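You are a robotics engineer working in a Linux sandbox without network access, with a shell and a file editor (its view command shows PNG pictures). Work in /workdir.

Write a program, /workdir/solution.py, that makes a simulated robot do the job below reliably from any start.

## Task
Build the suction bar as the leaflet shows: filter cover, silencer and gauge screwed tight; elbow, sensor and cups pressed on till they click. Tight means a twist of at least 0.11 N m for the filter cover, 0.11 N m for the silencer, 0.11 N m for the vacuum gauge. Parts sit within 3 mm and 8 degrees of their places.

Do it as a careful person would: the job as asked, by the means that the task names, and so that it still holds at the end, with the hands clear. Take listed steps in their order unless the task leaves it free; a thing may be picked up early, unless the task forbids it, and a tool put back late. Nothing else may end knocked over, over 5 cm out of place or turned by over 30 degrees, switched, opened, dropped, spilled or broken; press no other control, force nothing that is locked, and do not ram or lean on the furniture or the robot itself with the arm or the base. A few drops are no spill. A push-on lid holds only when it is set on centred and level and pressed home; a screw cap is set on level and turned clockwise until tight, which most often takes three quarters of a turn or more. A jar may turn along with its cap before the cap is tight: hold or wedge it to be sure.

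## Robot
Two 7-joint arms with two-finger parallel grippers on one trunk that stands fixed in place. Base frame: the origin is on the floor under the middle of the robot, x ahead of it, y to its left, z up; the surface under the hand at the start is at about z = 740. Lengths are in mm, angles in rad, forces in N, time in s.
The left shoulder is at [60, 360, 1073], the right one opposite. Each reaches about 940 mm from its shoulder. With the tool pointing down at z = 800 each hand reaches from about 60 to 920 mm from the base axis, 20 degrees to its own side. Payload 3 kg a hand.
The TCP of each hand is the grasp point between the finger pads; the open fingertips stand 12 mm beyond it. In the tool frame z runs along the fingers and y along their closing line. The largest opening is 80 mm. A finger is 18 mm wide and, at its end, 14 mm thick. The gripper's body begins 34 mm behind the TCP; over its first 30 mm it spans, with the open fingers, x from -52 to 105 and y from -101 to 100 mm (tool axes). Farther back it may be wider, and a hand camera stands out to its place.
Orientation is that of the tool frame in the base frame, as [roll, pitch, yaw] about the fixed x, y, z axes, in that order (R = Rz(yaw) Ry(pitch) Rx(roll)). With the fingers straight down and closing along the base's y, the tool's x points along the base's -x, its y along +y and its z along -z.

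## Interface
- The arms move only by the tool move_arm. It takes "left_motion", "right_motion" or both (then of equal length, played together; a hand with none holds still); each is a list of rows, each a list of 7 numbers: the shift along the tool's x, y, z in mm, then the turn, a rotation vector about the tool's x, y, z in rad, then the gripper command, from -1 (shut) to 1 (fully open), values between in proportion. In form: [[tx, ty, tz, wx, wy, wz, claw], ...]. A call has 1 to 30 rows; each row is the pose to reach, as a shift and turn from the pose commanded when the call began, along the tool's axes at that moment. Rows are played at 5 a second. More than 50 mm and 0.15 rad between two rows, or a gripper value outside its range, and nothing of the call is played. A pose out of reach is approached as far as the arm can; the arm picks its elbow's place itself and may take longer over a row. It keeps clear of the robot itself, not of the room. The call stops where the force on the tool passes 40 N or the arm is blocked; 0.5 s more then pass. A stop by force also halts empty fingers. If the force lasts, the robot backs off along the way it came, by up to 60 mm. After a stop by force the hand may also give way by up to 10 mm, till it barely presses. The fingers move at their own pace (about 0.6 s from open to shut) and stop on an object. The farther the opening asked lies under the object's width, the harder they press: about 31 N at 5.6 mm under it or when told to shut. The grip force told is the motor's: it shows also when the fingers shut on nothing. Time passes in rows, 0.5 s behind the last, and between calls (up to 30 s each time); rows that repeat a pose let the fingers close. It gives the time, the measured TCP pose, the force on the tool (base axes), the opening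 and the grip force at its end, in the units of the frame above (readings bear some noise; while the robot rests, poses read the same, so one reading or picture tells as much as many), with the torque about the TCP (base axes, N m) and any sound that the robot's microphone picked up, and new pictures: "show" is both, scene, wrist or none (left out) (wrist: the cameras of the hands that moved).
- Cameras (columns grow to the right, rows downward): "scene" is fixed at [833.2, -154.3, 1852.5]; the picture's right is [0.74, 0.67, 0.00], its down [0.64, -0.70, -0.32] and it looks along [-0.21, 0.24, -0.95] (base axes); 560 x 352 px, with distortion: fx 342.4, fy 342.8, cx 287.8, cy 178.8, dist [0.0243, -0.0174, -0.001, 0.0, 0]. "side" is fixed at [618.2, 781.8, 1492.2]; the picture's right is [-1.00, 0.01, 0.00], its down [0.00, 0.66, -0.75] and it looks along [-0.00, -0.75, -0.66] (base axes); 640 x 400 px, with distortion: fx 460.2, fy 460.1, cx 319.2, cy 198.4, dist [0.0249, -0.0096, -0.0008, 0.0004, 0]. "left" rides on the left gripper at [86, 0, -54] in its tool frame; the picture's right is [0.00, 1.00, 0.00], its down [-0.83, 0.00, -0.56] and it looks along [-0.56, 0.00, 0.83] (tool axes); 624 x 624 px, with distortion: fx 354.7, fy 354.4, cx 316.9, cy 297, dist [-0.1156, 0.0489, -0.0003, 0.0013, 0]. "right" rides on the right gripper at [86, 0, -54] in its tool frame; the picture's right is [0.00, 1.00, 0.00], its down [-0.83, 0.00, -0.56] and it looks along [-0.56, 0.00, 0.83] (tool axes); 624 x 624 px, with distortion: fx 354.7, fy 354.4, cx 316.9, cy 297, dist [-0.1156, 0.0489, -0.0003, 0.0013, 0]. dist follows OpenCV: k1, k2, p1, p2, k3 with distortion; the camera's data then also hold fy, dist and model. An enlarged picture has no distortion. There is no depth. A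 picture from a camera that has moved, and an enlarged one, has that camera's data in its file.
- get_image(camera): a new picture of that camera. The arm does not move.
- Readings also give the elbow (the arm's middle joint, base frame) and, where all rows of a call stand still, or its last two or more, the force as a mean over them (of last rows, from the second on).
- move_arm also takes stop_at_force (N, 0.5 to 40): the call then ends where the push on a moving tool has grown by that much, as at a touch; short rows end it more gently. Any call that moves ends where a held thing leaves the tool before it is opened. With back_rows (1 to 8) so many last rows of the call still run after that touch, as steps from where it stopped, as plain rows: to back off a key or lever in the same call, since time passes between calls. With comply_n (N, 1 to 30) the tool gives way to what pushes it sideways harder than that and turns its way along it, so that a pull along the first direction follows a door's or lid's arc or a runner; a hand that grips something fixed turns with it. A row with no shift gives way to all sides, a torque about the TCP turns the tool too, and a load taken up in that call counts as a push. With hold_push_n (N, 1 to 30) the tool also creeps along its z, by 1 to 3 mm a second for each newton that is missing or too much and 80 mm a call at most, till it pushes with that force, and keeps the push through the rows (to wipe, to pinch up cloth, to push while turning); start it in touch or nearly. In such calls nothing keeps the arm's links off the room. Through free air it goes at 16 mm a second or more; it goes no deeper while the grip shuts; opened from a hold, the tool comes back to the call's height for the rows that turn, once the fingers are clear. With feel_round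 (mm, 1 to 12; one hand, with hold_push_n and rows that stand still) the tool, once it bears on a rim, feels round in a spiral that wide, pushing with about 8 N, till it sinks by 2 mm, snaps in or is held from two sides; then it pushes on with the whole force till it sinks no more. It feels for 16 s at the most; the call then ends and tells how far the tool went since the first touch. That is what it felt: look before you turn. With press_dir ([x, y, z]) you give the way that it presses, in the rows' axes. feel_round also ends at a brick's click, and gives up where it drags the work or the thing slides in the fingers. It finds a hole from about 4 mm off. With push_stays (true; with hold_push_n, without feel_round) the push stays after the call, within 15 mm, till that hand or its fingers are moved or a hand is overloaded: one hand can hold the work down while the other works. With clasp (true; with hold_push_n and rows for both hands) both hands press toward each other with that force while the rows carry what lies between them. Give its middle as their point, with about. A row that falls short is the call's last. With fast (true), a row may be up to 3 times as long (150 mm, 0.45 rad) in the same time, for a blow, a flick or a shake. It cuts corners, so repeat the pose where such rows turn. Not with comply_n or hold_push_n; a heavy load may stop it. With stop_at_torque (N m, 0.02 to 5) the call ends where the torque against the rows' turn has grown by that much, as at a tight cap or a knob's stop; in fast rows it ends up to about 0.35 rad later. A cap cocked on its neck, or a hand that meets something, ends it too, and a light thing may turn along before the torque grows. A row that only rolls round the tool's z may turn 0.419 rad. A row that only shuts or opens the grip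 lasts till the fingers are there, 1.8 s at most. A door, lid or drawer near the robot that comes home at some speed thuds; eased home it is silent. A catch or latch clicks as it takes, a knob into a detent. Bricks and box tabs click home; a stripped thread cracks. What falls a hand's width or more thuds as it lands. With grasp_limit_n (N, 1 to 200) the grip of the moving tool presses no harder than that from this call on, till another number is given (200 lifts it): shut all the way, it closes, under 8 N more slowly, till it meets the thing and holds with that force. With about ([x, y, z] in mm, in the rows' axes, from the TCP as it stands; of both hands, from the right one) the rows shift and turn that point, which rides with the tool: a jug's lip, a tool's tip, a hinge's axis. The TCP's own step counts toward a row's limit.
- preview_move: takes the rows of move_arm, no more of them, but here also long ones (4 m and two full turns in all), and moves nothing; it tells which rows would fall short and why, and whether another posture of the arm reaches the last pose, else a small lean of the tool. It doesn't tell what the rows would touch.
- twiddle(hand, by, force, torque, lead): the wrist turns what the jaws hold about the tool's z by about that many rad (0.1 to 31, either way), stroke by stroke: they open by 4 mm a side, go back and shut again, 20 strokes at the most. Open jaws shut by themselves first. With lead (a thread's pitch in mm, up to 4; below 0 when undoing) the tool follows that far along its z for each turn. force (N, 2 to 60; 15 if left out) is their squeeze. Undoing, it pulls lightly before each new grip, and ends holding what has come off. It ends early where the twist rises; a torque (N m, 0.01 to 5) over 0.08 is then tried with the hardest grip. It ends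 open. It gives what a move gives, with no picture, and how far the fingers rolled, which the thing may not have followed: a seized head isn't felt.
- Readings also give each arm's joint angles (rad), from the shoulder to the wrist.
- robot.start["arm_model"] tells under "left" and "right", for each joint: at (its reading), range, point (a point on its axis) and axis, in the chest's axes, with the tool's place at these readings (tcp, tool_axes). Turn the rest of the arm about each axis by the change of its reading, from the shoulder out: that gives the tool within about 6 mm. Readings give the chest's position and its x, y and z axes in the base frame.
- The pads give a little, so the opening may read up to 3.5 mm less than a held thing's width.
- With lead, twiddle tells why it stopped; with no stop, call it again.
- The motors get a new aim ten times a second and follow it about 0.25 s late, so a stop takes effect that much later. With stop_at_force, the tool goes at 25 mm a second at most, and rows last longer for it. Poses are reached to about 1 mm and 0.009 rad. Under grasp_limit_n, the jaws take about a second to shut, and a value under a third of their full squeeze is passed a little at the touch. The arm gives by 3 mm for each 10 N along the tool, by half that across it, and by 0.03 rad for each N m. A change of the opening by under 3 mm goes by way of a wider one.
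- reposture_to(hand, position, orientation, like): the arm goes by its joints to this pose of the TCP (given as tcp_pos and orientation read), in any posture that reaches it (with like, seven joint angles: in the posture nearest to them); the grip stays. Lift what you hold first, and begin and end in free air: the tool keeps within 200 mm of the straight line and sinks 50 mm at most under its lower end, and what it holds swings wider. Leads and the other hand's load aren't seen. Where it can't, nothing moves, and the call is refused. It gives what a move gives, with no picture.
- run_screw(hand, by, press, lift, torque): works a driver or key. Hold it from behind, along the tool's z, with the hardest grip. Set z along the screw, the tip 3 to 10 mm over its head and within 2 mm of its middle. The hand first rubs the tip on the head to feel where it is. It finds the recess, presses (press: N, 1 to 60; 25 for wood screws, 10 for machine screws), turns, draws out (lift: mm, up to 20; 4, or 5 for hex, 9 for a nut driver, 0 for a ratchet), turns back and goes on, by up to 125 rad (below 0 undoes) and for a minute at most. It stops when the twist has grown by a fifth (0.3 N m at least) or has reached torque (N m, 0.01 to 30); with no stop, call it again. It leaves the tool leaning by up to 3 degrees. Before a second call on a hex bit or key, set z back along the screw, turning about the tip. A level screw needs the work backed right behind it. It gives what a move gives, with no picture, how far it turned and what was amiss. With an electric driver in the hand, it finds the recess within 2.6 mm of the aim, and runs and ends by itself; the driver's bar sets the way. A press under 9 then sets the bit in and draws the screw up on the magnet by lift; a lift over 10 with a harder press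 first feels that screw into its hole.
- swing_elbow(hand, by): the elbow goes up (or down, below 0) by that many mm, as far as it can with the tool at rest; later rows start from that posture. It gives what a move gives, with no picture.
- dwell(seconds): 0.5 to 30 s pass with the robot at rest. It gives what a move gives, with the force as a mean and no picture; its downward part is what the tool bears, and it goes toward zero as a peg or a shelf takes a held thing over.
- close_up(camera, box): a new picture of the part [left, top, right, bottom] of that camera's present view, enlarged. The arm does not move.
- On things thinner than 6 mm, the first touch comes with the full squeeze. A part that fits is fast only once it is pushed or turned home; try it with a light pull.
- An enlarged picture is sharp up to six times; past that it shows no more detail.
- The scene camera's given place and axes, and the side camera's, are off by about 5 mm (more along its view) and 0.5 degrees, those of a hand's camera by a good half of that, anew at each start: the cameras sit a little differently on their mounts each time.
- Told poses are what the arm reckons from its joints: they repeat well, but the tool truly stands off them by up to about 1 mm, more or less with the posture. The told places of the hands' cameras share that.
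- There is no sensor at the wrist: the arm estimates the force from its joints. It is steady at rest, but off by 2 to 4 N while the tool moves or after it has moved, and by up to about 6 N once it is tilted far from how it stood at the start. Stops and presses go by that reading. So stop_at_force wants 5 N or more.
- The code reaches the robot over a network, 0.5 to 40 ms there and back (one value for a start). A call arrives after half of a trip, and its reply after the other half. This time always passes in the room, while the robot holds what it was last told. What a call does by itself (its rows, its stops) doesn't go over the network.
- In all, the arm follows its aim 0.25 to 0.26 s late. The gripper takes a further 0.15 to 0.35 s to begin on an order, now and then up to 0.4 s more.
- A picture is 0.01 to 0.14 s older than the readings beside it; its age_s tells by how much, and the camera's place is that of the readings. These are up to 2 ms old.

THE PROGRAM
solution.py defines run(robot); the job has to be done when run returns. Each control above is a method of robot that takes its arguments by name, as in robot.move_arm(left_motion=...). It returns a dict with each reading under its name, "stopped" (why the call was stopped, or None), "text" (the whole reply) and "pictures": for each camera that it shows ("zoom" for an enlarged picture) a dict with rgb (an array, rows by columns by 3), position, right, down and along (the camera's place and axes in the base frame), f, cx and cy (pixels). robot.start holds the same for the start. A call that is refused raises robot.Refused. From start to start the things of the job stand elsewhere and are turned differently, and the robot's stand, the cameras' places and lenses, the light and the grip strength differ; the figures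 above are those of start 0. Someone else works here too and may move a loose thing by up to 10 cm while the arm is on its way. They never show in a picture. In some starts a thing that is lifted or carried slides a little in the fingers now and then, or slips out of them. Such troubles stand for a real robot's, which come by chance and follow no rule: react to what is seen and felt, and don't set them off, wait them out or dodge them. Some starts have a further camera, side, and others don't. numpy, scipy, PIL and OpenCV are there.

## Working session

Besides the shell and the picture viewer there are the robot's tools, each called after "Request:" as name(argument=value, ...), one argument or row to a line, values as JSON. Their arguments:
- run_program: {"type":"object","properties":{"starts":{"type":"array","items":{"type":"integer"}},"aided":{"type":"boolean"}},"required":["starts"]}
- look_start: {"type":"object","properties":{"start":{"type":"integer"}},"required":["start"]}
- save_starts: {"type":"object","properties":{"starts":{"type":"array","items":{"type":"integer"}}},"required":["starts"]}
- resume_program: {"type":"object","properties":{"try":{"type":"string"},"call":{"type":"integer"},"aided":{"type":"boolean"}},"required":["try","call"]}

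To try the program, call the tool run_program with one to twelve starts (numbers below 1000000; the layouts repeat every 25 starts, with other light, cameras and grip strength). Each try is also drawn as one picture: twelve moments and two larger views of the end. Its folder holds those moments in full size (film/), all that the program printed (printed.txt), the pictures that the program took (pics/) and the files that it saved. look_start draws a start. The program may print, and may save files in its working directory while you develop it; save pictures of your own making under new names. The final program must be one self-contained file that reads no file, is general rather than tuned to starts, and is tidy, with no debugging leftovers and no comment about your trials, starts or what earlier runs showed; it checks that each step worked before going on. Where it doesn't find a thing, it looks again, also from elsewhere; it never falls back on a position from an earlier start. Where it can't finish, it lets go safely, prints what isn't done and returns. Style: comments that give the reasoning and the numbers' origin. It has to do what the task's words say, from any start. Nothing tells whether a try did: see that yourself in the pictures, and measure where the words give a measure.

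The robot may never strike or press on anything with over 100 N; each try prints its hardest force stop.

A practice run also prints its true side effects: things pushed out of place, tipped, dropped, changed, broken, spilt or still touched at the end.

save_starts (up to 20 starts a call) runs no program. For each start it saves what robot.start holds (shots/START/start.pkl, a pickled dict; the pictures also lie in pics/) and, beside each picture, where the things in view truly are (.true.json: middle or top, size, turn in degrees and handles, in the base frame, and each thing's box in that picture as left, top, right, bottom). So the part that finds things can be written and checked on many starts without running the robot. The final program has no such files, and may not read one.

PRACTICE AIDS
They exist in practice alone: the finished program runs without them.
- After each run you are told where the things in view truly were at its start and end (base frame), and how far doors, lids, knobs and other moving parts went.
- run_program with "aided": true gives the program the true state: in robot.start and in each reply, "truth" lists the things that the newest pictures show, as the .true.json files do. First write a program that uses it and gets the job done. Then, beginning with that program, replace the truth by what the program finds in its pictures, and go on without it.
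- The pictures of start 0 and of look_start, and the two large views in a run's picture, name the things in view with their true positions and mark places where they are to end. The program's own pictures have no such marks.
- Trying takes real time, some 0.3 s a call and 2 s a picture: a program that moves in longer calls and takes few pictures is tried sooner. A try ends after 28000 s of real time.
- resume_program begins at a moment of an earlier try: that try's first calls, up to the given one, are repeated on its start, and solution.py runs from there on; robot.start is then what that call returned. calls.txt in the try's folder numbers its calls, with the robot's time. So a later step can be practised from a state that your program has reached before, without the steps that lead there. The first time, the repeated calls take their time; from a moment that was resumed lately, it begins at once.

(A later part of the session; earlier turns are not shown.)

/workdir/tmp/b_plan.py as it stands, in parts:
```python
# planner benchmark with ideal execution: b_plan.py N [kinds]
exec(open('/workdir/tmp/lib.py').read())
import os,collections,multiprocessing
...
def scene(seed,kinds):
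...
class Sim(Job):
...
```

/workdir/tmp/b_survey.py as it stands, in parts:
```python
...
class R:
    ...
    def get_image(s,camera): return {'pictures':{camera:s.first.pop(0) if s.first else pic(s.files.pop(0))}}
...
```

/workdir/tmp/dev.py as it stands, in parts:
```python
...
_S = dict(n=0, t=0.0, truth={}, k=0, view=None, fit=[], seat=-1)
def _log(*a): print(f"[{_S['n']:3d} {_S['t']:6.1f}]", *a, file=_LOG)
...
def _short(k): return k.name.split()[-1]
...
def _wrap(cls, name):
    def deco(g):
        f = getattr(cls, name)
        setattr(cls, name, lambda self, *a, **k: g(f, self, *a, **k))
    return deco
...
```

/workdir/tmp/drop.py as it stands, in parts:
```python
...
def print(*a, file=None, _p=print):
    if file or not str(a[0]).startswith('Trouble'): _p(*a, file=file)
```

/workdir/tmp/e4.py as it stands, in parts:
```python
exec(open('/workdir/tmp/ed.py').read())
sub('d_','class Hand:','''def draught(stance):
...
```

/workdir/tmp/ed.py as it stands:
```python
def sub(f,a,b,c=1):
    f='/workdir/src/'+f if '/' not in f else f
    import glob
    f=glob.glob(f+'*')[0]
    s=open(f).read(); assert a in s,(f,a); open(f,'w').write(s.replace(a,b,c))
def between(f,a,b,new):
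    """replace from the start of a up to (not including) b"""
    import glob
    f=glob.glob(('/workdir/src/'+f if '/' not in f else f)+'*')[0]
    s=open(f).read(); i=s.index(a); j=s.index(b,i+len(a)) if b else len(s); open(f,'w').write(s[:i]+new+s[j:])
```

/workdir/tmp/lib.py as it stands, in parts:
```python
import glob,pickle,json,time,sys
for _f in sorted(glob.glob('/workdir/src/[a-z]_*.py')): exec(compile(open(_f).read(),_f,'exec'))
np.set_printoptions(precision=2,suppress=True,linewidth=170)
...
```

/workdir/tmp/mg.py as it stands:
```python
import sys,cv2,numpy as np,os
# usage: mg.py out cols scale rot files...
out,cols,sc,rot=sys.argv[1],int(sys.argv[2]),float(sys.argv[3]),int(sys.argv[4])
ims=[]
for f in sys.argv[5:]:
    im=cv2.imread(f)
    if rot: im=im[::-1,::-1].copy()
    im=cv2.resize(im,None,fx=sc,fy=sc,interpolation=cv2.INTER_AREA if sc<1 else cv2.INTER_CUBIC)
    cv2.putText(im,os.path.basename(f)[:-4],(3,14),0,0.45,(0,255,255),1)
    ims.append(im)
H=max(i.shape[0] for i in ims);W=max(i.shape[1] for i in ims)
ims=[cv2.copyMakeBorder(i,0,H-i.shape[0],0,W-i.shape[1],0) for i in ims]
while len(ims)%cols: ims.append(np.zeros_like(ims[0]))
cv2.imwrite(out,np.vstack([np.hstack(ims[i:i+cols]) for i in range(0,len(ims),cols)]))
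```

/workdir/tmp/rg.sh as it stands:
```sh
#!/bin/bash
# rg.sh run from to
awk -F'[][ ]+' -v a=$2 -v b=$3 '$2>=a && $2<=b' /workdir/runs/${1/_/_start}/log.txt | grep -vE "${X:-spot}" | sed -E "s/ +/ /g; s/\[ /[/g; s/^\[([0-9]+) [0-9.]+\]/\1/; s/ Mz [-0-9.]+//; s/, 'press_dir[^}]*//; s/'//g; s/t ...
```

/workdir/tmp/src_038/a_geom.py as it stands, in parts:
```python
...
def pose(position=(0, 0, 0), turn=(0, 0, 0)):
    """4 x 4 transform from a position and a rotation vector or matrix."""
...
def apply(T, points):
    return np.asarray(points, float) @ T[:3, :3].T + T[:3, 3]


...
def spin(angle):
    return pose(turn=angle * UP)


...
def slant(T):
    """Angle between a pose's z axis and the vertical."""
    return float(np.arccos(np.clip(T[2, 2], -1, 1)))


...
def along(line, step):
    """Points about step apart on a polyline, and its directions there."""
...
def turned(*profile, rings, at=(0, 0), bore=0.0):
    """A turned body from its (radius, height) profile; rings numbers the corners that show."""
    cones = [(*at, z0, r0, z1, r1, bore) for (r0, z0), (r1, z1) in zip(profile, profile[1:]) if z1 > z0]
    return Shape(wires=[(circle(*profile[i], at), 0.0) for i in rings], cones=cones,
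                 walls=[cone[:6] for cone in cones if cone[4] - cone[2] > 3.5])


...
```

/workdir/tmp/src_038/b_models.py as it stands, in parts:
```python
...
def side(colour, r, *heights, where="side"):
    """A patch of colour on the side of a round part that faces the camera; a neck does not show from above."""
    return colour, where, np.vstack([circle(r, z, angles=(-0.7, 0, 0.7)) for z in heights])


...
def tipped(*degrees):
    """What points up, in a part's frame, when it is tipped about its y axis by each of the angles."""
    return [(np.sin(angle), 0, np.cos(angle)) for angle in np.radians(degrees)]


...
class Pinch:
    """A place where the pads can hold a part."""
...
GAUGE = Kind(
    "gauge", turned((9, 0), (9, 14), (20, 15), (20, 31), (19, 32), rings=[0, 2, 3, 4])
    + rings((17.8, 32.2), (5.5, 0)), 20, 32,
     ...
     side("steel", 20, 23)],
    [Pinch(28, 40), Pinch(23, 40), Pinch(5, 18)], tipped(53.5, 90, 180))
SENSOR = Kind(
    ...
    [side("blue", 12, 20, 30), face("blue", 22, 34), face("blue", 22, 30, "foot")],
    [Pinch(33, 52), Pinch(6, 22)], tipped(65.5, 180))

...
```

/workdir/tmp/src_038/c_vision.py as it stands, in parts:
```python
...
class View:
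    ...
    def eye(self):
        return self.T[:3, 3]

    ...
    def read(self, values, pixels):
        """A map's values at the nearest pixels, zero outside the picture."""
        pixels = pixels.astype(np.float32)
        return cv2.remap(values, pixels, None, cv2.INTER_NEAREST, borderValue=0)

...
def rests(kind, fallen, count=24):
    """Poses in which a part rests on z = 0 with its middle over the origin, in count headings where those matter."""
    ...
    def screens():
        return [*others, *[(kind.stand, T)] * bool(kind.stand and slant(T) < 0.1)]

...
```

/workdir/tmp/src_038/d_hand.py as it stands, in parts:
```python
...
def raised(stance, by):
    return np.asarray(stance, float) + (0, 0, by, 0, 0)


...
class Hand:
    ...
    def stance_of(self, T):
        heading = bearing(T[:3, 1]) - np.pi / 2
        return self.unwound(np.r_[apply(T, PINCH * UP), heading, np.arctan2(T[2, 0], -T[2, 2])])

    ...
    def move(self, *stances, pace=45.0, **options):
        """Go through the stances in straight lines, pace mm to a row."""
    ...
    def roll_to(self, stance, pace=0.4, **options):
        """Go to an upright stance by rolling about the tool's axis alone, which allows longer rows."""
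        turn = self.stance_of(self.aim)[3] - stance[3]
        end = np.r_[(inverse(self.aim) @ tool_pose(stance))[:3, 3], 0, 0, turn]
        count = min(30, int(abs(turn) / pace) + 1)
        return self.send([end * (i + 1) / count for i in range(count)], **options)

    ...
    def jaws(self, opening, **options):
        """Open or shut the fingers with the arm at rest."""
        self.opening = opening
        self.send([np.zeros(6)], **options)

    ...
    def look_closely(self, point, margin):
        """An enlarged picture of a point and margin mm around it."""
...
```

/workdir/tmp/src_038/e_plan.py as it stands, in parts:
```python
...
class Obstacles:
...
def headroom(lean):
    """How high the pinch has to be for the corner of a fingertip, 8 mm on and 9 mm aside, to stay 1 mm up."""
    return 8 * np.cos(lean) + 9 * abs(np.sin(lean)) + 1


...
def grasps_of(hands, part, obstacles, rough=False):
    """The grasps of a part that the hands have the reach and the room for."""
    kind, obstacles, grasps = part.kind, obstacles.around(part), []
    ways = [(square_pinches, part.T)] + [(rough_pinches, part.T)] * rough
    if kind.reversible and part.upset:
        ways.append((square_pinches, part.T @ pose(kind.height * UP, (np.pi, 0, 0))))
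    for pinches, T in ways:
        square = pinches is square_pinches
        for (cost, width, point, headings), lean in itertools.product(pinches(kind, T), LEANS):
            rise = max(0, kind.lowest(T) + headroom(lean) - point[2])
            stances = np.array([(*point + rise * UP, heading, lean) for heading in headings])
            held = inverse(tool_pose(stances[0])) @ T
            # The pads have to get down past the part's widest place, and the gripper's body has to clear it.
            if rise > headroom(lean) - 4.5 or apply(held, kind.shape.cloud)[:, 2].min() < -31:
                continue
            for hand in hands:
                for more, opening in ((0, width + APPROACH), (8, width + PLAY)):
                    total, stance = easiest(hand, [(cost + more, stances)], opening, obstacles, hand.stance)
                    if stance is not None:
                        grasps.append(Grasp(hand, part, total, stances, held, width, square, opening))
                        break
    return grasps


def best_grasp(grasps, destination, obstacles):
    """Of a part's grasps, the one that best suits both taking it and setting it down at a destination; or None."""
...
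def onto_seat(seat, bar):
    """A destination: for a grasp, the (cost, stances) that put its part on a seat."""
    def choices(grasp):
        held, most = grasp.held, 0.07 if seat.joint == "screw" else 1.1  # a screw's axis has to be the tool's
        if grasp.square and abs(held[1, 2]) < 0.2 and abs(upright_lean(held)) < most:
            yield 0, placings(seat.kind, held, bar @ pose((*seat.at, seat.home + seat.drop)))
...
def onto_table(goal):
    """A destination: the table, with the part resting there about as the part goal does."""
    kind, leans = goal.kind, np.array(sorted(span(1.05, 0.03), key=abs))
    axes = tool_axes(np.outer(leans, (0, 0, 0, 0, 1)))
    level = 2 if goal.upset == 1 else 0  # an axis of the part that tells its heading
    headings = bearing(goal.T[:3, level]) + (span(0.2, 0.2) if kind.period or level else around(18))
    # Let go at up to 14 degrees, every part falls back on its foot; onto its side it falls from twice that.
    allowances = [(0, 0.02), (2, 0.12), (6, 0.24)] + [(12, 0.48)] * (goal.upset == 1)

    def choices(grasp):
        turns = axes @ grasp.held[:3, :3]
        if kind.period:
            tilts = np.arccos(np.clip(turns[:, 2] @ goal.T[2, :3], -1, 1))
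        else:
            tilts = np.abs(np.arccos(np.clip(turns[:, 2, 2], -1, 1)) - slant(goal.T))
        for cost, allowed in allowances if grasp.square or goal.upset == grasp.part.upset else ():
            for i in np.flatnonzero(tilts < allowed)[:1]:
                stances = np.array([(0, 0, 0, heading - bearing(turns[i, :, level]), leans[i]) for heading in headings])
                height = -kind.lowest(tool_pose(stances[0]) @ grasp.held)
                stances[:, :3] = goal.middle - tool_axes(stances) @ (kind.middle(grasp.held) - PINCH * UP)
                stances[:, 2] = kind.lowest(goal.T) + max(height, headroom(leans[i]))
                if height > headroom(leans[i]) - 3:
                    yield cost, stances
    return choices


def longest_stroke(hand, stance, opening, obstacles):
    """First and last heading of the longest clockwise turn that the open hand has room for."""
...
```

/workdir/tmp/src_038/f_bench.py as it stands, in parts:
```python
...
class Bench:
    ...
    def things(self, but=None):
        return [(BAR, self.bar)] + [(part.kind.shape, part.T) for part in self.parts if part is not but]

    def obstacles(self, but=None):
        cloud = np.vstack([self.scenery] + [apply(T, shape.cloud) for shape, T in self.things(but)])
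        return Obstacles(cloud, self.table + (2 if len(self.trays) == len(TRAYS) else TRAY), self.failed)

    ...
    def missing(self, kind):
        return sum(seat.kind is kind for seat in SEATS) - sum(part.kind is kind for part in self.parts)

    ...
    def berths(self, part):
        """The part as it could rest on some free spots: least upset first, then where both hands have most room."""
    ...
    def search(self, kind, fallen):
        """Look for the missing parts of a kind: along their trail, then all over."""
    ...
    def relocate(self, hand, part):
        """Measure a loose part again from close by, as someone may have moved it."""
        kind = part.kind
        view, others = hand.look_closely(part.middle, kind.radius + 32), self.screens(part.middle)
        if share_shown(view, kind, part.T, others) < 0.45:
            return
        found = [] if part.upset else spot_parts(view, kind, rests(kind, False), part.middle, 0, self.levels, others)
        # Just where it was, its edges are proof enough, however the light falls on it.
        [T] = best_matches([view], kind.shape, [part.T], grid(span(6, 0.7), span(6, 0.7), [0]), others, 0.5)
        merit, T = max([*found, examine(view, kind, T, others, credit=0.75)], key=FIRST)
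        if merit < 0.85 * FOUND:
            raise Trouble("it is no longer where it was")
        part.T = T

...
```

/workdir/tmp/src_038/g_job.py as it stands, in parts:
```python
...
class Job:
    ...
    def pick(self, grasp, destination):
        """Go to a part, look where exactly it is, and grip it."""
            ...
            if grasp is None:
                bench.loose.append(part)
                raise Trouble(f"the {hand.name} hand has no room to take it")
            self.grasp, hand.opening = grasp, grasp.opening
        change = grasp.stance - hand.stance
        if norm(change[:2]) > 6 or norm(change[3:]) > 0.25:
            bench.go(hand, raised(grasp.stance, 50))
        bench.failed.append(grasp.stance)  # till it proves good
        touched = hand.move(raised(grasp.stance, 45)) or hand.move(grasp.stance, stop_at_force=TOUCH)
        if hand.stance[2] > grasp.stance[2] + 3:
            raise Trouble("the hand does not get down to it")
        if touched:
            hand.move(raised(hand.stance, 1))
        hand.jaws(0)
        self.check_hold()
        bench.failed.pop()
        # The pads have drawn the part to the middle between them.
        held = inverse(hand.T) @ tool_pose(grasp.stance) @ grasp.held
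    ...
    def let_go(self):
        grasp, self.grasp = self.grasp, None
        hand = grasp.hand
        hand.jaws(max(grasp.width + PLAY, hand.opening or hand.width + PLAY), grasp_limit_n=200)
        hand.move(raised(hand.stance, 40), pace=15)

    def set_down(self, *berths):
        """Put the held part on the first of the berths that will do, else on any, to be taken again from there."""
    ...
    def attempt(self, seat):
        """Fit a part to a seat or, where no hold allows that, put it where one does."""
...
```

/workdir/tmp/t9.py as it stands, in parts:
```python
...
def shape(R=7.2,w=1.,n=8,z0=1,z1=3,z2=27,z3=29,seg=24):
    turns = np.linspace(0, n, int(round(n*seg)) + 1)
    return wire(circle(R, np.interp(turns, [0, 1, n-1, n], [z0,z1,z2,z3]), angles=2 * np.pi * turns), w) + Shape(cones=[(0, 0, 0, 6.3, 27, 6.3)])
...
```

```bash
cd /workdir && python - <<'E'
exec(open('tmp/ed.py').read())
sub('b_','''turned((9, 0), (9, 14), (20, 15), (20, 31), (19, 32), rings=[0, 2, 3, 4])''','''turned((9, 0), (9, 13), (18, 13), (20, 15), (20, 31), (19, 32), rings=[0, 3, 4, 5])''')
sub('b_','[Pinch(28, 40), Pinch(23, 40), Pinch(5, 18)]','[Pinch(28, 40), Pinch(23, 40), Pinch(19, 40), Pinch(2.5, 18)]')
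sub('b_','[Pinch(33, 52), Pinch(6, 22)]','[Pinch(33, 52), Pinch(5.5, 22), Pinch(2, 22)]')
between('e_','            # The pads have to get down past','            for hand in hands:','''            x, y, z = apply(held, kind.shape.cloud).T
            # The pads have to get down past the part's widest place without their ends, 18 mm wide and
            # 12 mm beyond the TCP, meeting a shoulder of it, and the gripper's body has to clear it.
            shoulder = (np.abs(x) < 9.5) & (np.abs(y) > width / 2 + 1.5) & (z < 12.5)
            if rise > headroom(lean) - 4.5 or shoulder.any() or z.min() < -31:
                continue
''')
between('e_','    # Let go at up to 14 degrees','\n    def choices(grasp):\n        turns','''    # Let go at up to 14 degrees, every part falls back on its foot or side; into a slanting rest from twice that.
    allowances = [(0, 0.02), (2, 0.12), (6, 0.24)] + [(12, 0.48)] * (0.1 < slant(goal.T) < 1.3)
''')
E
cat > tmp/t_flip.py <<'E'
exec(open('/workdir/tmp/b_plan.py').read().split("if __name__")[0])
for name in sys.argv[1:]:
  b,seat,part=scene(3,[name]); kind=seat.kind; seen=set()
  for r in rests(kind,True):
    key=tuple(np.round(r[2,:3],2))
    if key in seen or slant(r)<.1: continue
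    seen.add(key)
    b,seat,part=scene(3,[name]); part.T=pose((590,-120,b.table))@spin(1.)@r; j=Sim(b)
    for p in b.loose:
        if p.kind is kind and p is not part: p.kind=copy.copy(kind)
    ok=False
    for n in range(5):
        try: j.attempt(seat)
        except StopIteration: ok=True; break
        except Trouble as e: j.log.append(str(e)); break
    print(name,'s%.0f'%np.degrees(slant(r)),ok,' | '.join(j.log))
E
python tmp/t_flip.py gauge cup cover silencer sensor elbow; time python tmp/b_plan.py 120 gauge cup elbow
```

```text
gauge s53 True r w40 l-22 c2 | down [570   2] l31 s1 | r w40 l0 c4
gauge s90 True r w40 l-30 c10 | down [571   1] l53 s7 | r w40 l0 c4
gauge s180 True l w40 l48 c18 | down [567   1] l-29 s103 | r w40 l-30 c10 | down [571   1] l53 s7 | r w40 l0 c4
cup s66 True r w52 l-30 c4
cup s180 True r w22 l54 c23 | down [585  -1] l-34 s92 | r w52 l30 c4
cover s92 True l w35 l48 c9 | down [570   1] l-38 s6 | l w35 l0 c0
cover s180 True l w37 l54 c12 | down [584   2] l-29 s97 | l w35 l48 c9 | down [570   1] l-38 s6 | l w35 l0 c0
silencer s90 True l w30 l42 c12 | down [570   0] l-34 s14 | l w30 l0 c1
silencer s180 True r w30 l54 c14 | down [581   0] l-29 s97 | r w30 l42 c10 | down [568   2] l-34 s14 | l w30 l0 c1
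sensor s90 True l w30 l48 c15
sensor s90 True l w30 l48 c15
sensor s180 True l w30 l48 c20 | down [579   4] l-29 s103 | l w30 l48 c16
sensor s90 True l w22 l42 c13 | down [570   0] l-34 s14 | r w30 l0 c3
sensor s90 True l w22 l-26 c13 | down [570   4] l52 s12 | r w30 l0 c3
elbow s90 True r w37 l-26 c44 | down [568   6] l40 s65 | l w16 l-22 c2 | down [570   2] l29 s0 | l w16 l-30 c5
elbow s90 True l w38 l-22 c36 | down [568  -2] l41 s61 | l w16 l-22 c2 | down [570   2] l29 s0 | l w16 l-30 c5
elbow s180 False no hand can take it where it lies
elbow s52 True l w16 l-22 c3 | down [570   2] l29 s0 | l w16 l-30 c5
Still running in the background as job /tmp/bash_jobs.1000/e41452615243 (pid 1714).
```

```bash
cd /workdir && sed 's#/workdir/src/#/workdir/tmp/src_038/#' tmp/lib.py > tmp/lib_old.py && sed 's#tmp/lib.py#tmp/lib_old.py#' tmp/b_plan.py > tmp/b_plan_old.py && sed 's#tmp/b_plan.py#tmp/b_plan_old.py#' tmp/t_flip.py > tmp/t_flip_old.py && timeout 500 python tmp/t_flip_old.py elbow; cat /tmp/bash_jobs.1000/e41452615243/stdout | tail -n +20; nproc
```

```text
elbow s90 True l w28 l48 c20 | down [572   9] l-29 s13 | l w28 l0 c4
elbow s90 True l w28 l42 c18
elbow s180 True l w28 l42 c19 | down [567   8] l-21 s117 | l w28 l42 c19 | down [574   7] l-34 s14 | l w28 l0 c4
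elbow s52 True l w16 l-22 c3 | down [570   2] l29 s0 | l w28 l0 c4
27 cup [860  62 786] s66 y100 False 0 no hand can take it where it lies
38 cup [ 893 -109  757] s66 y105 False 0 no hand can take it where it lies
52 cup [837  50 787] s66 y35 False 0 no hand can take it where it lies
96 cup [ 854 -111  787] s66 y-14 False 0 no hand can take it where it lies
98 cup [886 186 757] s0 y0 False 0 no hand can take it where it lies
30 elbow [879 170 756] s52 y133 False 0 no hand can take it where it lies
36 elbow [714 189 754] s180 y132 False 71 no hand can take it where it lies
71 elbow [663 260 747] s90 y180 False 53 no hand can take it where it lies
83 elbow [739 196 747] s90 y-132 False 51 no hand can take it where it lies
88 elbow [771 264 747] s90 y81 False 32 l w39 l-22 c38 | down [557  30] l41 s58 | r w16 l48 c13 | down [701  -6] l0 s4 | r w16 l6 c13 | down [702 -10] l5 s1 | r w16 l6 c1
94 elbow [690 180 755] s90 y-87 False 63 no hand can take it where it lies
113 gauge [825  50 786] s53 y-10 False 0 no hand can take it where it lies
{'cup': '82/88 n0.4', 'elbow': '12/18 n0.8', 'gauge': '13/14 n1.1'} 0.8916666666666667 t 5.601988756656647
2
```

```bash
cd /workdir && python - <<'E'
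exec(open('tmp/ed.py').read())
between('e_','    # Let go at up to 14 degrees','\n    def choices(grasp):\n        turns','''    # Let go at up to 14 degrees, every part falls back on its foot or side.
    # Onto its side it falls from twice that, but for the gauge with its narrow rim.
    allowances = [(0, 0.02), (2, 0.12), (6, 0.24)] + [(12, 0.48)] * (goal.upset == 1 and kind is not GAUGE)
''')
between('a_','        points = [along(line, 5)[0] + radius * way','        for x, y, z0, r0, z1, r1 in {*','''        points = []
        for line, radius in self.wires:
            core, directions = along(line, 5)
            ways = np.r_[np.eye(3), -np.eye(3)] if radius else [UP]
            points += [core + radius * np.cross(directions, way) for way in ways]
''')
E
timeout 280 python tmp/t_flip.py elbow
cat > tmp/flip.py <<'E'
# ======================= parts laid down on purpose =======================
_FLIPS = {COVER: [180], SILENCER: [180], GAUGE: [180], SENSOR: [180], ELBOW: [52], CUP: [180, 66, 180, 66]}
def _tip(job, part, deg):
    b = job.bench; ob = b.obstacles(part); G = grasps_of(b.hands, part, ob)
    for berth in sorted([x for x in b.berths(part) if abs(np.degrees(slant(x.T)) - deg) < 3], key=lambda x: -x.T[0, 2].round(1))[:12]:
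        g = best_grasp(G, onto_table(berth), ob)
        if g:
            job.pick(g, onto_table(berth)); job.set_down(berth)
            if b.missing(part.kind): b.search(part.kind, True)
            return b.loose[-1]
    _log('  NO TIP', deg); return part
@_wrap(Job, 'complete')
def _(f, job, seat):
    k = seat.kind; _S['seat'] = SEATS.index(seat)
    if k not in _FLIPS: return
    b = job.bench; deg = _FLIPS[k].pop(0)
    try:
        if b.missing(k): b.search(k, False)
        part = min([p for p in b.loose if p.kind is k], key=lambda p: p.T[0, 3])
        if deg == 180: part = _tip(job, part, 66 if k is CUP else 91)
        if deg == 180 and k is CUP: k.ups += tipped(140); part = _tip(job, part, 140); k.ups.pop()
        else: part = _tip(job, part, deg)
        _log('  FLIPPED', k.name, deg, 's%.0f' % np.degrees(slant(part.T)), part.middle)
    except Trouble as e: _log('  FLIP TROUBLE', e)
    try: f(job, seat)
    except Trouble as e: _log('GAVE UP', SEATS.index(seat), e); job.grasp and job.let_go()
E
./mk.sh tmp/dev.py tmp/flip.py; grep -n "def rests" -A14 src/c_vision.py
```

```text
elbow s90 True l w28 l48 c20 | down [572   9] l-29 s13 | l w28 l0 c4
elbow s90 True l w28 l42 c18
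elbow s180 True l w28 l42 c19 | down [567   8] l-21 s117 | l w28 l42 c19 | down [574   7] l-34 s14 | l w28 l0 c4
elbow s52 True l w16 l-26 c3 | down [570   2] l26 s0 | l w28 l0 c4
2200 lines
289:def rests(kind, fallen, count=24):
290-    """Poses in which a part rests on z = 0 with its middle over the origin, in count headings where those matter."""
291-    poses = [spin(turn) for turn in around(count) if turn == 0 or turn < kind.period]
292-    for up in kind.ups if fallen else ():
293-        T = pose(turn=(0, -np.arccos(up[2]), 0)) @ spin(-np.arctan2(up[1], up[0]))
294-        T = pose((*-kind.middle(T)[:2], -kind.lowest(T))) @ T
295-        poses += [spin(turn) @ T for turn in around(count if kind.period or up[2] > -0.9 else 1)]
296-    return poses
297-
298-
299-def close_to(point, things):
300-    """Those of the (shape, pose) things that may stand in the way of a look at a point."""
301-    return [(shape, T) for shape, T in things if norm(T[:2, 3] - point[:2]) < (260 if shape is BAR else 75)]
302-
303-
```

Request:
run_program(
  starts=[204,205],
  aided=true,
)

```text
start 204: the program ran to its end; ended at 2195 s after 846 calls; force stops 1, the hardest at 40 N; side effects: none; picture: runs/042_start204/film.png
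truly, at the start (base frame, mm): coil spring middle [733.0, 352.0, 763.0], turned -82.0 degrees; brass bush middle [740.0, 300.0, 757.0], turned -82.0 degrees; coil spring middle [779.0, 358.0, 763.0], turned -82.0 degrees; brass bush middle [786.0, 306.0, 757.0], turned -82.0 degrees; coil spring middle [825.0, 364.0, 763.0], turned -82.0 degrees; brass bush middle [831.0, 312.0, 757.0], turned -82.0 degrees; coil spring middle [870.0, 370.0, 763.0], turned -82.0 degrees; brass bush middle [877.0, 319.0, 757.0], turned -82.0 degrees; white filter middle [635.0, 195.0, 761.0], turned -86.0 degrees; ejector cartridge middle [643.0, 75.0, 766.0], turned -86.0 degrees; suction cup middle [677.0, -195.0, 765.0], turned -106.0 degrees; suction cup middle [764.0, -219.0, 765.0], turned -106.0 degrees; suction cup middle [656.0, -270.0, 765.0], turned -106.0 degrees; suction cup middle [743.0, -294.0, 765.0], turned -106.0 degrees; air elbow middle [630.0, 261.0, 763.0], turned -86.0 degrees; filter cover middle [639.0, 135.0, 769.0], turned -86.0 degrees
truly, at the end (base frame, mm): coil spring middle [733.0, 352.0, 763.0], turned -82.0 degrees; brass bush middle [740.0, 300.0, 757.0], turned -82.0 degrees; coil spring middle [779.0, 358.0, 763.0], turned -82.0 degrees; brass bush middle [786.0, 306.0, 757.0], turned -82.0 degrees; coil spring middle [825.0, 364.0, 763.0], turned -82.0 degrees; brass bush middle [831.0, 312.0, 757.0], turned -82.0 degrees; coil spring middle [870.0, 370.0, 763.0], turned -82.0 degrees; brass bush middle [877.0, 319.0, 757.0], turned -82.0 degrees; white filter middle [635.0, 195.0, 761.0], turned -86.0 degrees; ejector cartridge middle [643.0, 75.0, 766.0], turned -86.0 degrees; suction cup middle [834.0, 4.0, 840.0], turned -92.0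 degrees; suction cup middle [834.0, 185.0, 840.0], turned -54.0 degrees; suction cup middle [834.0, -86.0, 840.0], turned 48.0 degrees; suction cup middle [834.0, 95.0, 840.0], turned 64.0 degrees; air elbow middle [788.0, 206.0, 785.0], turned -90.0 degrees; filter cover middle [788.0, 132.0, 792.0], turned 40.0 degrees
Not fitted: spring, spring, spring, spring, bush, bush, bush, bush, filter, ejector cartridge.

start 205: the program ran to its end; ended at 2300 s after 882 calls; force stops 0; side effects: none; picture: runs/042_start205/film.png
truly, at the start (base frame, mm): coil spring middle [667.0, 433.0, 763.0], turned -122.0 degrees; brass bush middle [639.0, 389.0, 757.0], turned -122.0 degrees; coil spring middle [706.0, 408.0, 763.0], turned -122.0 degrees; brass bush middle [678.0, 364.0, 757.0], turned -122.0 degrees; coil spring middle [745.0, 384.0, 763.0], turned -122.0 degrees; brass bush middle [717.0, 340.0, 757.0], turned -122.0 degrees; coil spring middle [784.0, 359.0, 763.0], turned -122.0 degrees; brass bush middle [756.0, 315.0, 757.0], turned -122.0 degrees; white filter middle [686.0, 165.0, 761.0], turned -109.0 degrees; ejector cartridge middle [646.0, 52.0, 766.0], turned -109.0 degrees; suction cup middle [829.0, -242.0, 765.0], turned -90.0 degrees; suction cup middle [919.0, -243.0, 765.0], turned -90.0 degrees; suction cup middle [828.0, -320.0, 765.0], turned -90.0 degrees; suction cup middle [918.0, -321.0, 765.0], turned -90.0 degrees; air elbow middle [708.0, 227.0, 763.0], turned -109.0 degrees; filter cover middle [666.0, 108.0, 769.0], turned -109.0 degrees
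truly, at the end (base frame, mm): coil spring middle [667.0, 433.0, 763.0], turned -122.0 degrees; brass bush middle [639.0, 389.0, 757.0], turned -122.0 degrees; coil spring middle [706.0, 408.0, 763.0], turned -122.0 degrees; brass bush middle [678.0, 364.0, 757.0], turned -122.0 degrees; coil spring middle [745.0, 384.0, 763.0], turned -122.0 degrees; brass bush middle [717.0, 340.0, 757.0], turned -122.0 degrees; coil spring middle [784.0, 359.0, 763.0], turned -122.0 degrees; brass bush middle [756.0, 315.0, 757.0], turned -122.0 degrees; white filter middle [686.0, 165.0, 761.0], turned -109.0 degrees; ejector cartridge middle [646.0, 52.0, 766.0], turned -109.0 degrees; suction cup middle [834.0, 5.0, 840.0], turned -93.0 degrees; suction cup middle [834.0, 186.0, 840.0], turned -89.0 degrees; suction cup middle [834.0, -86.0, 840.0], turned -20.0 degrees; suction cup middle [834.0, 95.0, 840.0], turned -171.0 degrees; air elbow middle [788.0, 206.0, 785.0], turned -90.0 degrees; filter cover middle [788.0, 132.0, 792.0], turned 157.0 degrees
Trouble with the filter cover: it is no longer where it was.
Not fitted: spring, spring, spring, spring, bush, bush, bush, bush, filter, ejector cartridge.
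```

```bash
cd /workdir; for s in 204 205; do echo "=== $s"; python - $s <<'E'
import sys,re
L=open(f'/workdir/runs/042_start{sys.argv[1]}/log.txt').read().split('\n'); o=''
for l in L:
    n=l[1:4].strip()
    if 'FLIP' in l or 'NO TIP' in l or 'GAVE' in l: o+='\n'+n+' '+re.sub(r'\s+',' ',l[12:])[:60]+': '
    elif 'PLAN' in l: m=re.search(r'PLAN (\w).*\] \[(.*)\] w (\d+)',l); o+=f' {m[1]}w{m[3]}l{float(m[2].split()[1]):.0f}'
    elif 'DOWN' in l: o+=' dn'+re.search(r' (s\d+)',l)[1]
    elif 'IDENT' in l: m=re.search(r'IDENT \w+ ([\d.]+) \[(.*?)\] (s\d+)',l); o+=f' ({m[1]} {m[3]} x{float(m[2].split()[0]):.0f})'
    elif 'SEATED' in l: o+=' SEATED'+l.split()[4 if l[1]!=' ' else 5][0]+' ||'
    elif 'TROUBLE' in l: o+=f' {n}:T'
print(o)
E
done; grep -n "STOP" runs/042_start204/log.txt | grep -v "as much as was asked\|torque grew" | cut -c1-220
```

```text
=== 204
 lw35l54 dns80 (0.78 s92 x572) rw37l48 dns174 (0.66 s180 x570)
67  FLIPPED filter cover 180 s180 [570.1 -0.7 761.8]:  rw37l54 dns97 (0.70 s92 x570) rw35l48 dns5 lw35l0 SEATEDT || rw30l48 dns77 (0.70 s90 x574) rw30l48 dns173 (0.70 s180 x573)
206  FLIPPED silencer 180 s180 [572.9 2.6 758.4]:  rw30l48 dns103 (0.71 s90 x575) rw30l42 dns13 (0.71 s0 x581) lw30l0 SEATEDT || rw40l54 dns78 (0.80 s90 x575) rw18l48 dns174 (0.83 s180 x569)
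342  FLIPPED gauge 180 s180 [569.2 3.4 755.3]:  rw40l48 dns103 (0.83 s90 x575) rw40l-30 dns7 (0.72 s0 x568) rw40l0 SEATEDT || rw30l30 dns63 (0.95 s90 x565) rw30l42 dns168 (0.95 s179 x578)
496  FLIPPED sensor 180 s179 [578.2 4.3 755.4]:  rw30l36 dns116 (0.87 s90 x568) rw30l48 SEATEDT || lw16l-30 dns47 (0.68 s90 x572)
563  FLIPPED elbow 52 s90 [571.7 -12. 747.5]:  lw28l-30 SEATEDT || lw52l36 dns65 (0.79 s62 x570) rw52l-30 dns140 (0.22 s79 x549) (0.85 s180 x546)
635  FLIPPED cup 180 s180 [546.3 12.9 757. ]:  rw22l54 dns91 (0.83 s65 x570) rw52l30 SEATEDT || rw52l36 dns65 (0.77 s63 x568)
700  FLIPPED cup 66 s63 [568.4 0.8 757. ]:  rw52l-26 SEATEDT || rw52l36 dns65 (0.77 s65 x569) rw52l48 dns140 (0.82 s180 x590)
764  FLIPPED cup 180 s180 [590.1 9.9 757.5]:  rw22l54 dns92 (0.84 s65 x570) lw52l30 SEATEDT || rw52l36 dns65 (0.78 s65 x569)
827  FLIPPED cup 66 s65 [568.8 4.5 757.2]:  lw52l24 SEATEDT ||
=== 205
 rw35l48 dns65 (0.75 s92 x705) lw37l-30 dns174 (0.77 s180 x692)
67  FLIPPED filter cover 180 s180 [692.1 -30.5 761.1]:  rw37l42 dns117 (0.78 s90 x708) lw35l-30 92:T (0.76 s91 x708) lw35l-30 dns13 (0.84 s0 x693) lw35l0 SEATEDT || rw30l48 dns64 (0.66 s90 x690) rw30l-26 dns168 (0.69 s180 x692)
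233  FLIPPED silencer 180 s180 [691.6 -27.8 758.1]:  rw30l48 dns117 (0.70 s91 x712) rw30l-26 dns13 (0.74 s0 x690) lw30l0 SEATEDT || rw40l54 dns85 (0.74 s90 x561) rw18l48 dns173 (0.82 s180 x696)
365  FLIPPED gauge 180 s180 [696.4 -29.1 755.5]:  lw40l48 dns103 (0.78 s90 x562) rw40l-30 dns6 rw40l6 SEATEDT || rw30l48 dns77 (0.91 s90 x555) rw30l42 dns167 (0.92 s180 x688)
503  FLIPPED sensor 180 s180 [688.2 -28.1 755. ]:  rw30l36 dns116 (0.93 s90 x559) rw30l42 SEATEDT || lw16l-16 dns25 (0.72 s91 x698)
567  FLIPPED elbow 52 s91 [698.5 -11.4 747.7]:  lw28l12 dns91 (0.75 s90 x694) rw28l-26 dns13 (0.61 s1 x693) lw28l0 SEATEDT || rw52l54 dns53 (0.76 s63 x698) lw52l48 dns140 (0.83 s180 x681)
677  FLIPPED cup 180 s180 [681.1 -16.4 756.8]:  lw22l54 dns91 (0.74 s65 x580) rw52l30 SEATEDT || rw52l54 dns58 (0.66 s63 x696)
739  FLIPPED cup 66 s63 [696.3 -25.1 757.8]:  rw52l0 SEATEDT || rw52l-35 dns38 (0.75 s63 x706) rw52l42 dns133 (0.75 s178 x676)
796  FLIPPED cup 180 s178 [675.6 -25.1 757.2]:  rw22l54 dns92 (0.81 s64 x554) lw52l-30 SEATEDT || rw52l54 dns59 (0.74 s62 x696)
861  FLIPPED cup 66 s62 [696.3 -25.3 756.6]:  lw52l0 SEATEDT ||
588:[502 1281.5]      mv r 2 [575.6   2.8 755.1] yaw 0.19 F [ 1.   1.3 -0.4] J3 0.24  Mz -0.01 w 44.3 0.1 {'stop_at_force': 10.0} STOP  the force on the tool passed its limit at 40 N (the readings are from 
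```

```bash
cd /workdir && W=200 tmp/rg.sh 042_204 496 506; grep -E "^\[ ?(8[5-9]|9[0-2]) " runs/042_start205/log.txt | cut -c1-170 | tail -9; grep -h "passed its limit" runs/0[234]*/log.txt | wc -l;  python tmp/mg.py tmp/s1.png 2 0.8 1 runs/042_start205/o092_reloc_cover.jpg runs/042_start205/o1[01]*_reloc_cover.jpg
```

```text
496 IDENT sensor 0.95 [578.2 4.3 755.4] s179 13s 
496 FLIPPED sensor 180 s179 [578.2 4.3 755.4]
496 == SEAT 13 sensor
496 PLAN right cost 15.0 [578. 4.3 751.9] [190.8 36. ] w 30+14 uplean -143
497 mv l 14 [559.8 481.6 984.2] yaw -1.39 F [0.3 -0.9 0.8] J3 -0.93 w 80.0 0.0 
498 swing l [560.1 480.6 984. ] J3 -0.92 w 80.0 0.0 
499 mv r 15 [576.1 3.4 805.2] yaw 0.19 F [-0.1 2.3 -1.9] J3 0.24 w 44.3 0.0 
500 RELOC sensor 0.80 [578.5 4. 755.3] [0.3 -0.4 -0.1 0. -0. 0.1] 
501 mv r 1 [576.2 3.2 799.9] yaw 0.19 F [-0.4 1.9 -1.9] J3 0.24 w 44.3 0.1 
502 mv r 2 [575.6 2.8 755.1] yaw 0.19 F [1. 1.3 -0.4] J3 0.24 w 44.3 0.1 {@force: 10.0} STOP the force on the tool passed its limit at 40 N (the readings are from 
503 mv r 1 [576.7 2.1 756.3] yaw 0.19 F [0.3 1.6 -0.5] J3 0.24 w 44.3 0.1 
504 mv r 1 [576.7 2.2 756.3] yaw 0.19 F [0.1 1.5 -0.6] J3 0.24 w 29.4 33.8 
505 mv r 2 [577.2 2. 781.1] yaw 0.19 F [0.4 1.2 -0.9] J3 0.23 w 29.4 34.3 
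505 BERTH [570. 2. 749.6] s90 y180
506 HELD sensor tool d [0.6 -0. -0.3] swing -1.1 q 0.81 1s 
[ 89  230.4]    spot filter cover 1.2s 0.71 [727.7 -28.7 756.8] s91
[ 89  230.4]    spot filter cover 1.2s 0.79 [728.5 -29.6 757.2] s91 0.23 [674.6 -21.5 758.2] s91
[ 89  230.4]   IDENT cover 0.78 [707.5 -25.6 757. ] s90 8s TRUE d [0.5 0.6 1. ] tilt 91 vs 90
[ 89  230.4] == SEAT 10 filter cover
[ 89  230.4]   PLAN left cost 15.0 [687.9 -21.9 756.9] [-10.7 -30. ] w 35+14  uplean 60
[ 90  250.9]      mv r 13 [ 560.1 -479.2  983. ] yaw -1.04 F [-0.3  0.  -1.9] J3 0.28  Mz -0.02 w 79.6 0.0   
[ 91  254.4]      mv l 15 [686.7 -21.5 810.2] yaw 2.96 F [1.  0.3 0.2] J3 -0.48  Mz 0.12 w 49.0 0.0   
[ 92  254.4]   RELOC cover 0.29 [707.5 -25.6 757. ] [0. 0. 0. 0. 0. 0.] TRUE d [0.5 0.6 1. ] tilt 91 vs 90
[ 92  254.4] TROUBLE it is no longer where it was
20
```

View /workdir/tmp/s1.png

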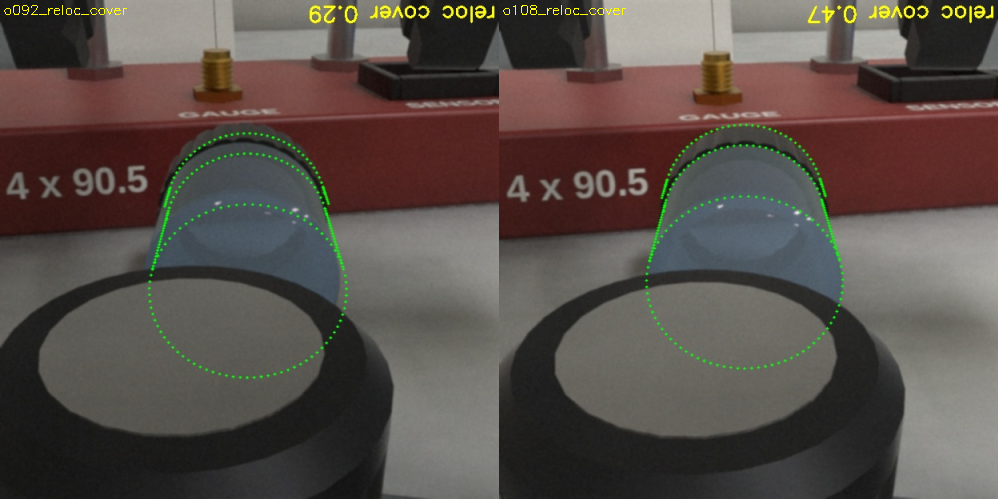

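```bash
cd /workdir && grep "passed its limit" runs/0[234]*/log.txt | sed -E 's/runs.//; s/.log.txt//; s/ +/ /g; s/the force on the tool passed its limit//; s/\(the readings.*//; s/yaw.* w / w /' | cut -c1-150
```

```text
023_start27:[273 462.0] mv l 2 [788.3 50.3 813. ]  w 28.8 40.4 {'hold_push_n': 10.0, 'feel_round': 4, 'press_dir': [0.005053759224960091, -1.800619989
023_start30:[255 433.5] mv l 2 [788.2 49.6 813.3]  w 29.4 36.9 {'hold_push_n': 10.0, 'feel_round': 4, 'press_dir': [-0.0011702035148392664, 1.54809586
025_start33:[186 328.3] mv r 1 [819.6 62.2 827.9]  w 34.7 0.0 {'stop_at_force': 10.0} STOP  at 44 N 
025_start33:[197 353.0] mv r 1 [820.7 63.2 829.9]  w 34.7 0.1 {'stop_at_force': 10.0} STOP  at 42 N 
025_start33:[209 380.9] mv r 1 [820.7 62.6 829.6]  w 34.4 0.1 {'stop_at_force': 10.0} STOP  at 44 N 
025_start33:[220 407.1] mv r 1 [821.4 61.8 829.9]  w 34.2 0.1 {'stop_at_force': 10.0} STOP  at 48 N 
025_start33:[246 468.2] mv r 1 [819.7 64.3 829.5]  w 35.3 0.0 {'stop_at_force': 10.0} STOP  at 47 N 
025_start33:[258 495.4] mv r 1 [818.7 62.4 826.9]  w 34.7 0.1 {'stop_at_force': 10.0} STOP  at 40 N 
025_start33:[271 528.3] mv r 1 [820.4 64.3 829.9]  w 34.4 0.0 {'stop_at_force': 10.0} STOP  at 42 N 
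025_start33:[295 581.1] mv r 1 [820.2 63.1 828.8]  w 33.6 0.1 {'stop_at_force': 10.0} STOP  at 44 N 
025_start35:[802 1489.7] mv r 2 [712.6 4. 802.1]  w 45.4 24.9 {'stop_at_force': 10.0} STOP  at 40 N 
025_start35:[947 1729.7] mv r 25 [715.1 -0.2 792.3]  w 46.0 31.9 STOP  at 40 N 
025_start42:[309 510.1] mv l 1 [708.2 2. 752. ]  w 37.7 0.2 {'grasp_limit_n': 200} STOP  at 40 N 
025_start42:[485 903.5] mv r 1 [709.8 3. 791.1]  w 29.7 20.2 STOP  at 40 N 
025_start42:[499 943.6] mv r 1 [711.7 8.9 788.9]  w 29.7 19.9 STOP  at 57 N 
025_start42:[499 943.6] TROUBLE the right hand did not get to its place (stopped in row 1 (right hand):  at 57 N 
025_start42:[516 1022.8] mv l 1 [706.5 -1.5 794.1]  w 29.8 19.7 STOP  at 40 N 
025_start42:[516 1022.8] TROUBLE the left hand did not get to its place (stopped in row 1 (left hand):  at 40 N 
028_start45:[762 2050.7] mv r 2 [788.3 -32.2 808.7]  w 38.5 36.9 {'hold_push_n': 10.0, 'feel_round': 3, 'press_dir': [0.0032104361362352072, 3.4389640
042_start204:[502 1281.5] mv r 2 [575.6 2.8 755.1]  w 44.3 0.1 {'stop_at_force': 10.0} STOP  at 40 N 
```

```bash
cd /workdir && python - <<'E'
exec(open('tmp/ed.py').read())
sub('g_','''        touched = hand.move(raised(grasp.stance, 45)) or hand.move(grasp.stance, stop_at_force=TOUCH)
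''','''        # Beside a fallen part the fingertips may meet the table, so the last bit is slow.
        touched = (hand.move(raised(grasp.stance, 45)) or hand.move(raised(grasp.stance, 3), stop_at_force=TOUCH)
                   or hand.move(grasp.stance, pace=1.6, stop_at_force=TOUCH))
''')
sub('f_','''hand.look_closely(part.middle, kind.radius + 32), self.screens(part.middle)''','''hand.look_closely(part.middle, kind.radius + 32), self.things()''')
E
sed -n '299,420p' src/c_vision.py
cat > tmp/hold.py <<'E'
@_wrap(Job, 'screw')
def _(f, job, seat, home):
    f(job, seat, home); h = job.grasp.hand
    if seat.kind is SILENCER:
        for c in job.robot.start['pictures']: job.robot.get_image(camera=c)
    y = lambda: [t['yaw'] for t in h.reply.get('truth') or [] if _short(seat.kind) in t['name']]
    op = job.grasp.width + PLAY; h.jaws(op); a = y(); s = h.stance_of(h.aim); first, last = longest_stroke(h, s, op, job.bench.obstacles())
    s[3] = first; h.roll_to(s); h.jaws(0, grasp_limit_n=22); s[3] -= 1.0; h.roll_to(s, 0.2); h.jaws(op)
    _log('  HOLDS', _short(seat.kind), *a, '->', *y())
E
./mk.sh tmp/dev.py tmp/hold.py
```

```text
def close_to(point, things):
    """Those of the (shape, pose) things that may stand in the way of a look at a point."""
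    return [(shape, T) for shape, T in things if norm(T[:2, 3] - point[:2]) < (260 if shape is BAR else 75)]


def spot_parts(view, kind, poses, centre, radius, levels, others):
    """Parts of a kind within about radius of centre, as (merit, pose), the best first.

    poses are the rests to try, and levels(point) the heights on which a part may rest there.
    """
    shifts = grid(span(15, 1.5), span(15, 1.5), [0])
    tiles = grid(span(radius + 14, 30), span(radius + 14, 30), [0]) + (*centre[:2], 0)
    tiles[:, 2] = [np.mean(levels(tile)) for tile in tiles]
    middles = tiles + kind.middle(poses[-1])
    # Only near an edge and near its most telling colour is it worth matching a part.
    nearby = np.ones([int(50 * np.median(view.scale(middles)))] * 2)
    hints = np.minimum(cv2.dilate(cv2.blur(view.colour(kind.patches[0][0]), (3, 3)), nearby),
                       cv2.dilate(view.busy, nearby))
    guesses = []
    for tile, rest in itertools.product(tiles[view.read(hints, view.project(middles)[None])[0] > 0.35], poses):
        T = pose(tile) @ rest
        match = view.colour_match(kind, T, shifts)
        likely = np.flatnonzero(match > 0.25)
        if len(likely):
            match = match[likely] * view.edge_match(kind.shape, T, shifts[likely], (), 0.8)
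            guesses.append((match.max(), pose(shifts[likely[match.argmax()]]) @ T))
    guesses.sort(key=FIRST, reverse=True)
    found = []
    while guesses and guesses[0][0] > 0.06 and len(found) < 6:
        place = kind.middle(guesses[0][1])
        here = [T for _, T in guesses if norm(kind.middle(T) - place) < 15][:2 + len(poses) // 6]
        guesses = [guess for guess in guesses if norm(kind.middle(guess[1]) - place) >= 15]
        # Along the line of sight, a part's size tells on which level it rests.
        sight = (view.eye - place) / (view.eye - place)[2]
        fits = [examine(view, kind, pose(sight * (level - kind.lowest(T))) @ T, close_to(place, others))
                for T in here for level in levels(place)]
        found.append(max(fits, key=FIRST))
    return sorted(found, key=FIRST, reverse=True)


def settle(view, kind, T, others, headings=(0,)):
    """Slide a part about on its level, by up to 3 mm, and turn it, to where its edges match best."""
    shifts = grid(span(3, 0.5), span(3, 0.5), [0])
    if len(headings) > 1:
        poses = [turn_about(kind.middle(T), heading * UP) @ T for heading in headings]
        [T] = best_matches([view], kind.shape, poses, shifts, others, 0.75)
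    return best_matches([view], kind.shape, [T @ spin(turn) for turn in around(kind.phases)], shifts, others, 0.3)[0]


def merit_of(view, kind, T, others, quality, credit=0.0):
    """From 0 to 1, how well a fitted part's edges and colours match; its colours are credited with so much at least."""
    edges = max(0, view.edge_match(kind.shape, T, STILL, others, 0.3)[0])
    return max(credit, view.colour_match(kind, T, STILL)[0]) * np.sqrt(quality * edges)


def share_shown(view, kind, T, others):
    return view.shows(apply(T, kind.shape.cloud), others).mean()


def examine(view, kind, T, others, credit=0.0):
    """Fit a part that rests near T. Gives its merit and its pose."""
    def screens():
        return [*others, *[(kind.stand, T)] * bool(kind.stand and slant(T) < 0.1)]

    T = settle(view, kind, T, screens(), span(0.1, 0.1) if kind.period or abs(T[2, 2]) < 0.99 else [0])
    T, quality = fit([view], kind.shape, T, (3, 3, 2, 0.002, 0.002, 0.3), screens(), 0.8, pose(kind.middle(T)))
    return merit_of(view, kind, T, screens(), quality, credit) * min(1, share_shown(view, kind, T, others) / 0.6), T


def recognise(views, kind, T, levels, others):
    """Fit a part that lies near T, in whatever way, to views from several sides. Gives its merit and its pose."""
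    def polished(guess):
        [guess] = best_matches(views, kind.shape, [guess], grid(*[span(7.5, 1.25)] * 3), others, 0.9)
        poses = [guess @ spin(turn) for turn in around(kind.phases)]
        [guess] = best_matches(views, kind.shape, poses, grid(*[span(1.5, 0.5)] * 3), others, 0.4)
        reach = 0.8 if kind.phases > 1 else 3  # a spring's edges lie too close together for more
        guess, _ = fit(views, kind.shape, guess, (5, 5, 5, 0.3, 0.3, 0.3), others, reach, pose(kind.middle(guess)))
        merits, shares = [], [share_shown(view, kind, guess, others) for view in views]
        for view in views:  # each has the part in a slightly different place, by the arm's errors
            own, quality = fit([view], kind.shape, guess, (0.7, 0.7, 0.7, 0.01, 0.01, 0.01), others, 0.8)
            merits.append(merit_of(view, kind, own, others, quality))
        return np.dot(merits, shares) / max(sum(shares), len(views) / 2), guess

    spotted = [spot_parts(view, kind, rests(kind, True), kind.middle(T), 0, levels, others)[:2] for view in views]
    best = max(map(polished, [T, *map(SECOND, itertools.chain(*spotted))]), key=FIRST)
    # It may lie across an edge or lean on something, so it is tipped about till it convinces.
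    for number, turn in enumerate(np.random.default_rng(0).normal(0, 0.2, (40, 3))):
        if number >= 5 and best[0] > 0.7:
            break
        best = max(best, polished(turn_about(kind.middle(best[1]), turn) @ best[1]), key=FIRST)
    return best


def find_held(view, kind, T, pinch):
    """Fit a part that was at T when the pads closed on it. Gives a merit from 0 to 1, and its pose.

    pinch is the tool's frame at the pads, between which the part can only slide and swing.
    """
    line, sight = pinch[:3, 1], (kind.middle(T) - view.eye) / norm(kind.middle(T) - view.eye)
    ways = np.array([np.cross(line, sight), line, sight])

    def polished(guess):
        [guess] = best_matches([view], kind.shape, [guess], grid(span(2, 0.25), span(1, 0.25), [0]) @ ways, (), 0.2)
        frame = pose(kind.middle(guess), np.c_[np.cross(line, guess[:3, 2]), line, guess[:3, 2]])
        moved, quality = fit([view], kind.shape, guess, (3, 1, 3, 0.01, 0.1, 0.3), (), 0.8, frame)
        slid = norm(apply(moved @ inverse(T), pinch[:3, 3]) - pinch[:3, 3])
        # The farther it would have had to slide and swing, the better its edges have to match.
        return quality - 0.007 * slid - 0.2 * slant(inverse(T) @ moved), moved

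    unmoved = [T @ spin(turn) for turn in around(kind.phases)]
    poses = [turn_about(pinch[:3, 3], swing * line) @ guess for guess in unmoved for swing in span(0.42, 0.07)]
    shifts = grid(span(13, 0.6), span(1.5, 0.7), span(10, 2.5)) @ ways
    best = max(map(polished, unmoved + best_matches([view], kind.shape, poses, shifts, (), 0.4, count=6)), key=FIRST)
    # A fit sticks fast most easily in what shows least, so those ways are shaken up till it convinces.
    shakes = np.random.default_rng(0).normal(0, (5, 0.13, 2, 1.2 * (kind.phases > 1)), (120, 4))
    for number, (depth, swing, slide, turn) in enumerate(shakes):
        if number >= 10 and best[0] > 0.77:
            break
        shaken = pose(depth * sight) @ turn_about(kind.middle(best[1]), swing * line) @ best[1]
        best = max(best, polished(shaken @ pose(slide * UP, turn * UP)), key=FIRST)
    return best

2185 lines
```

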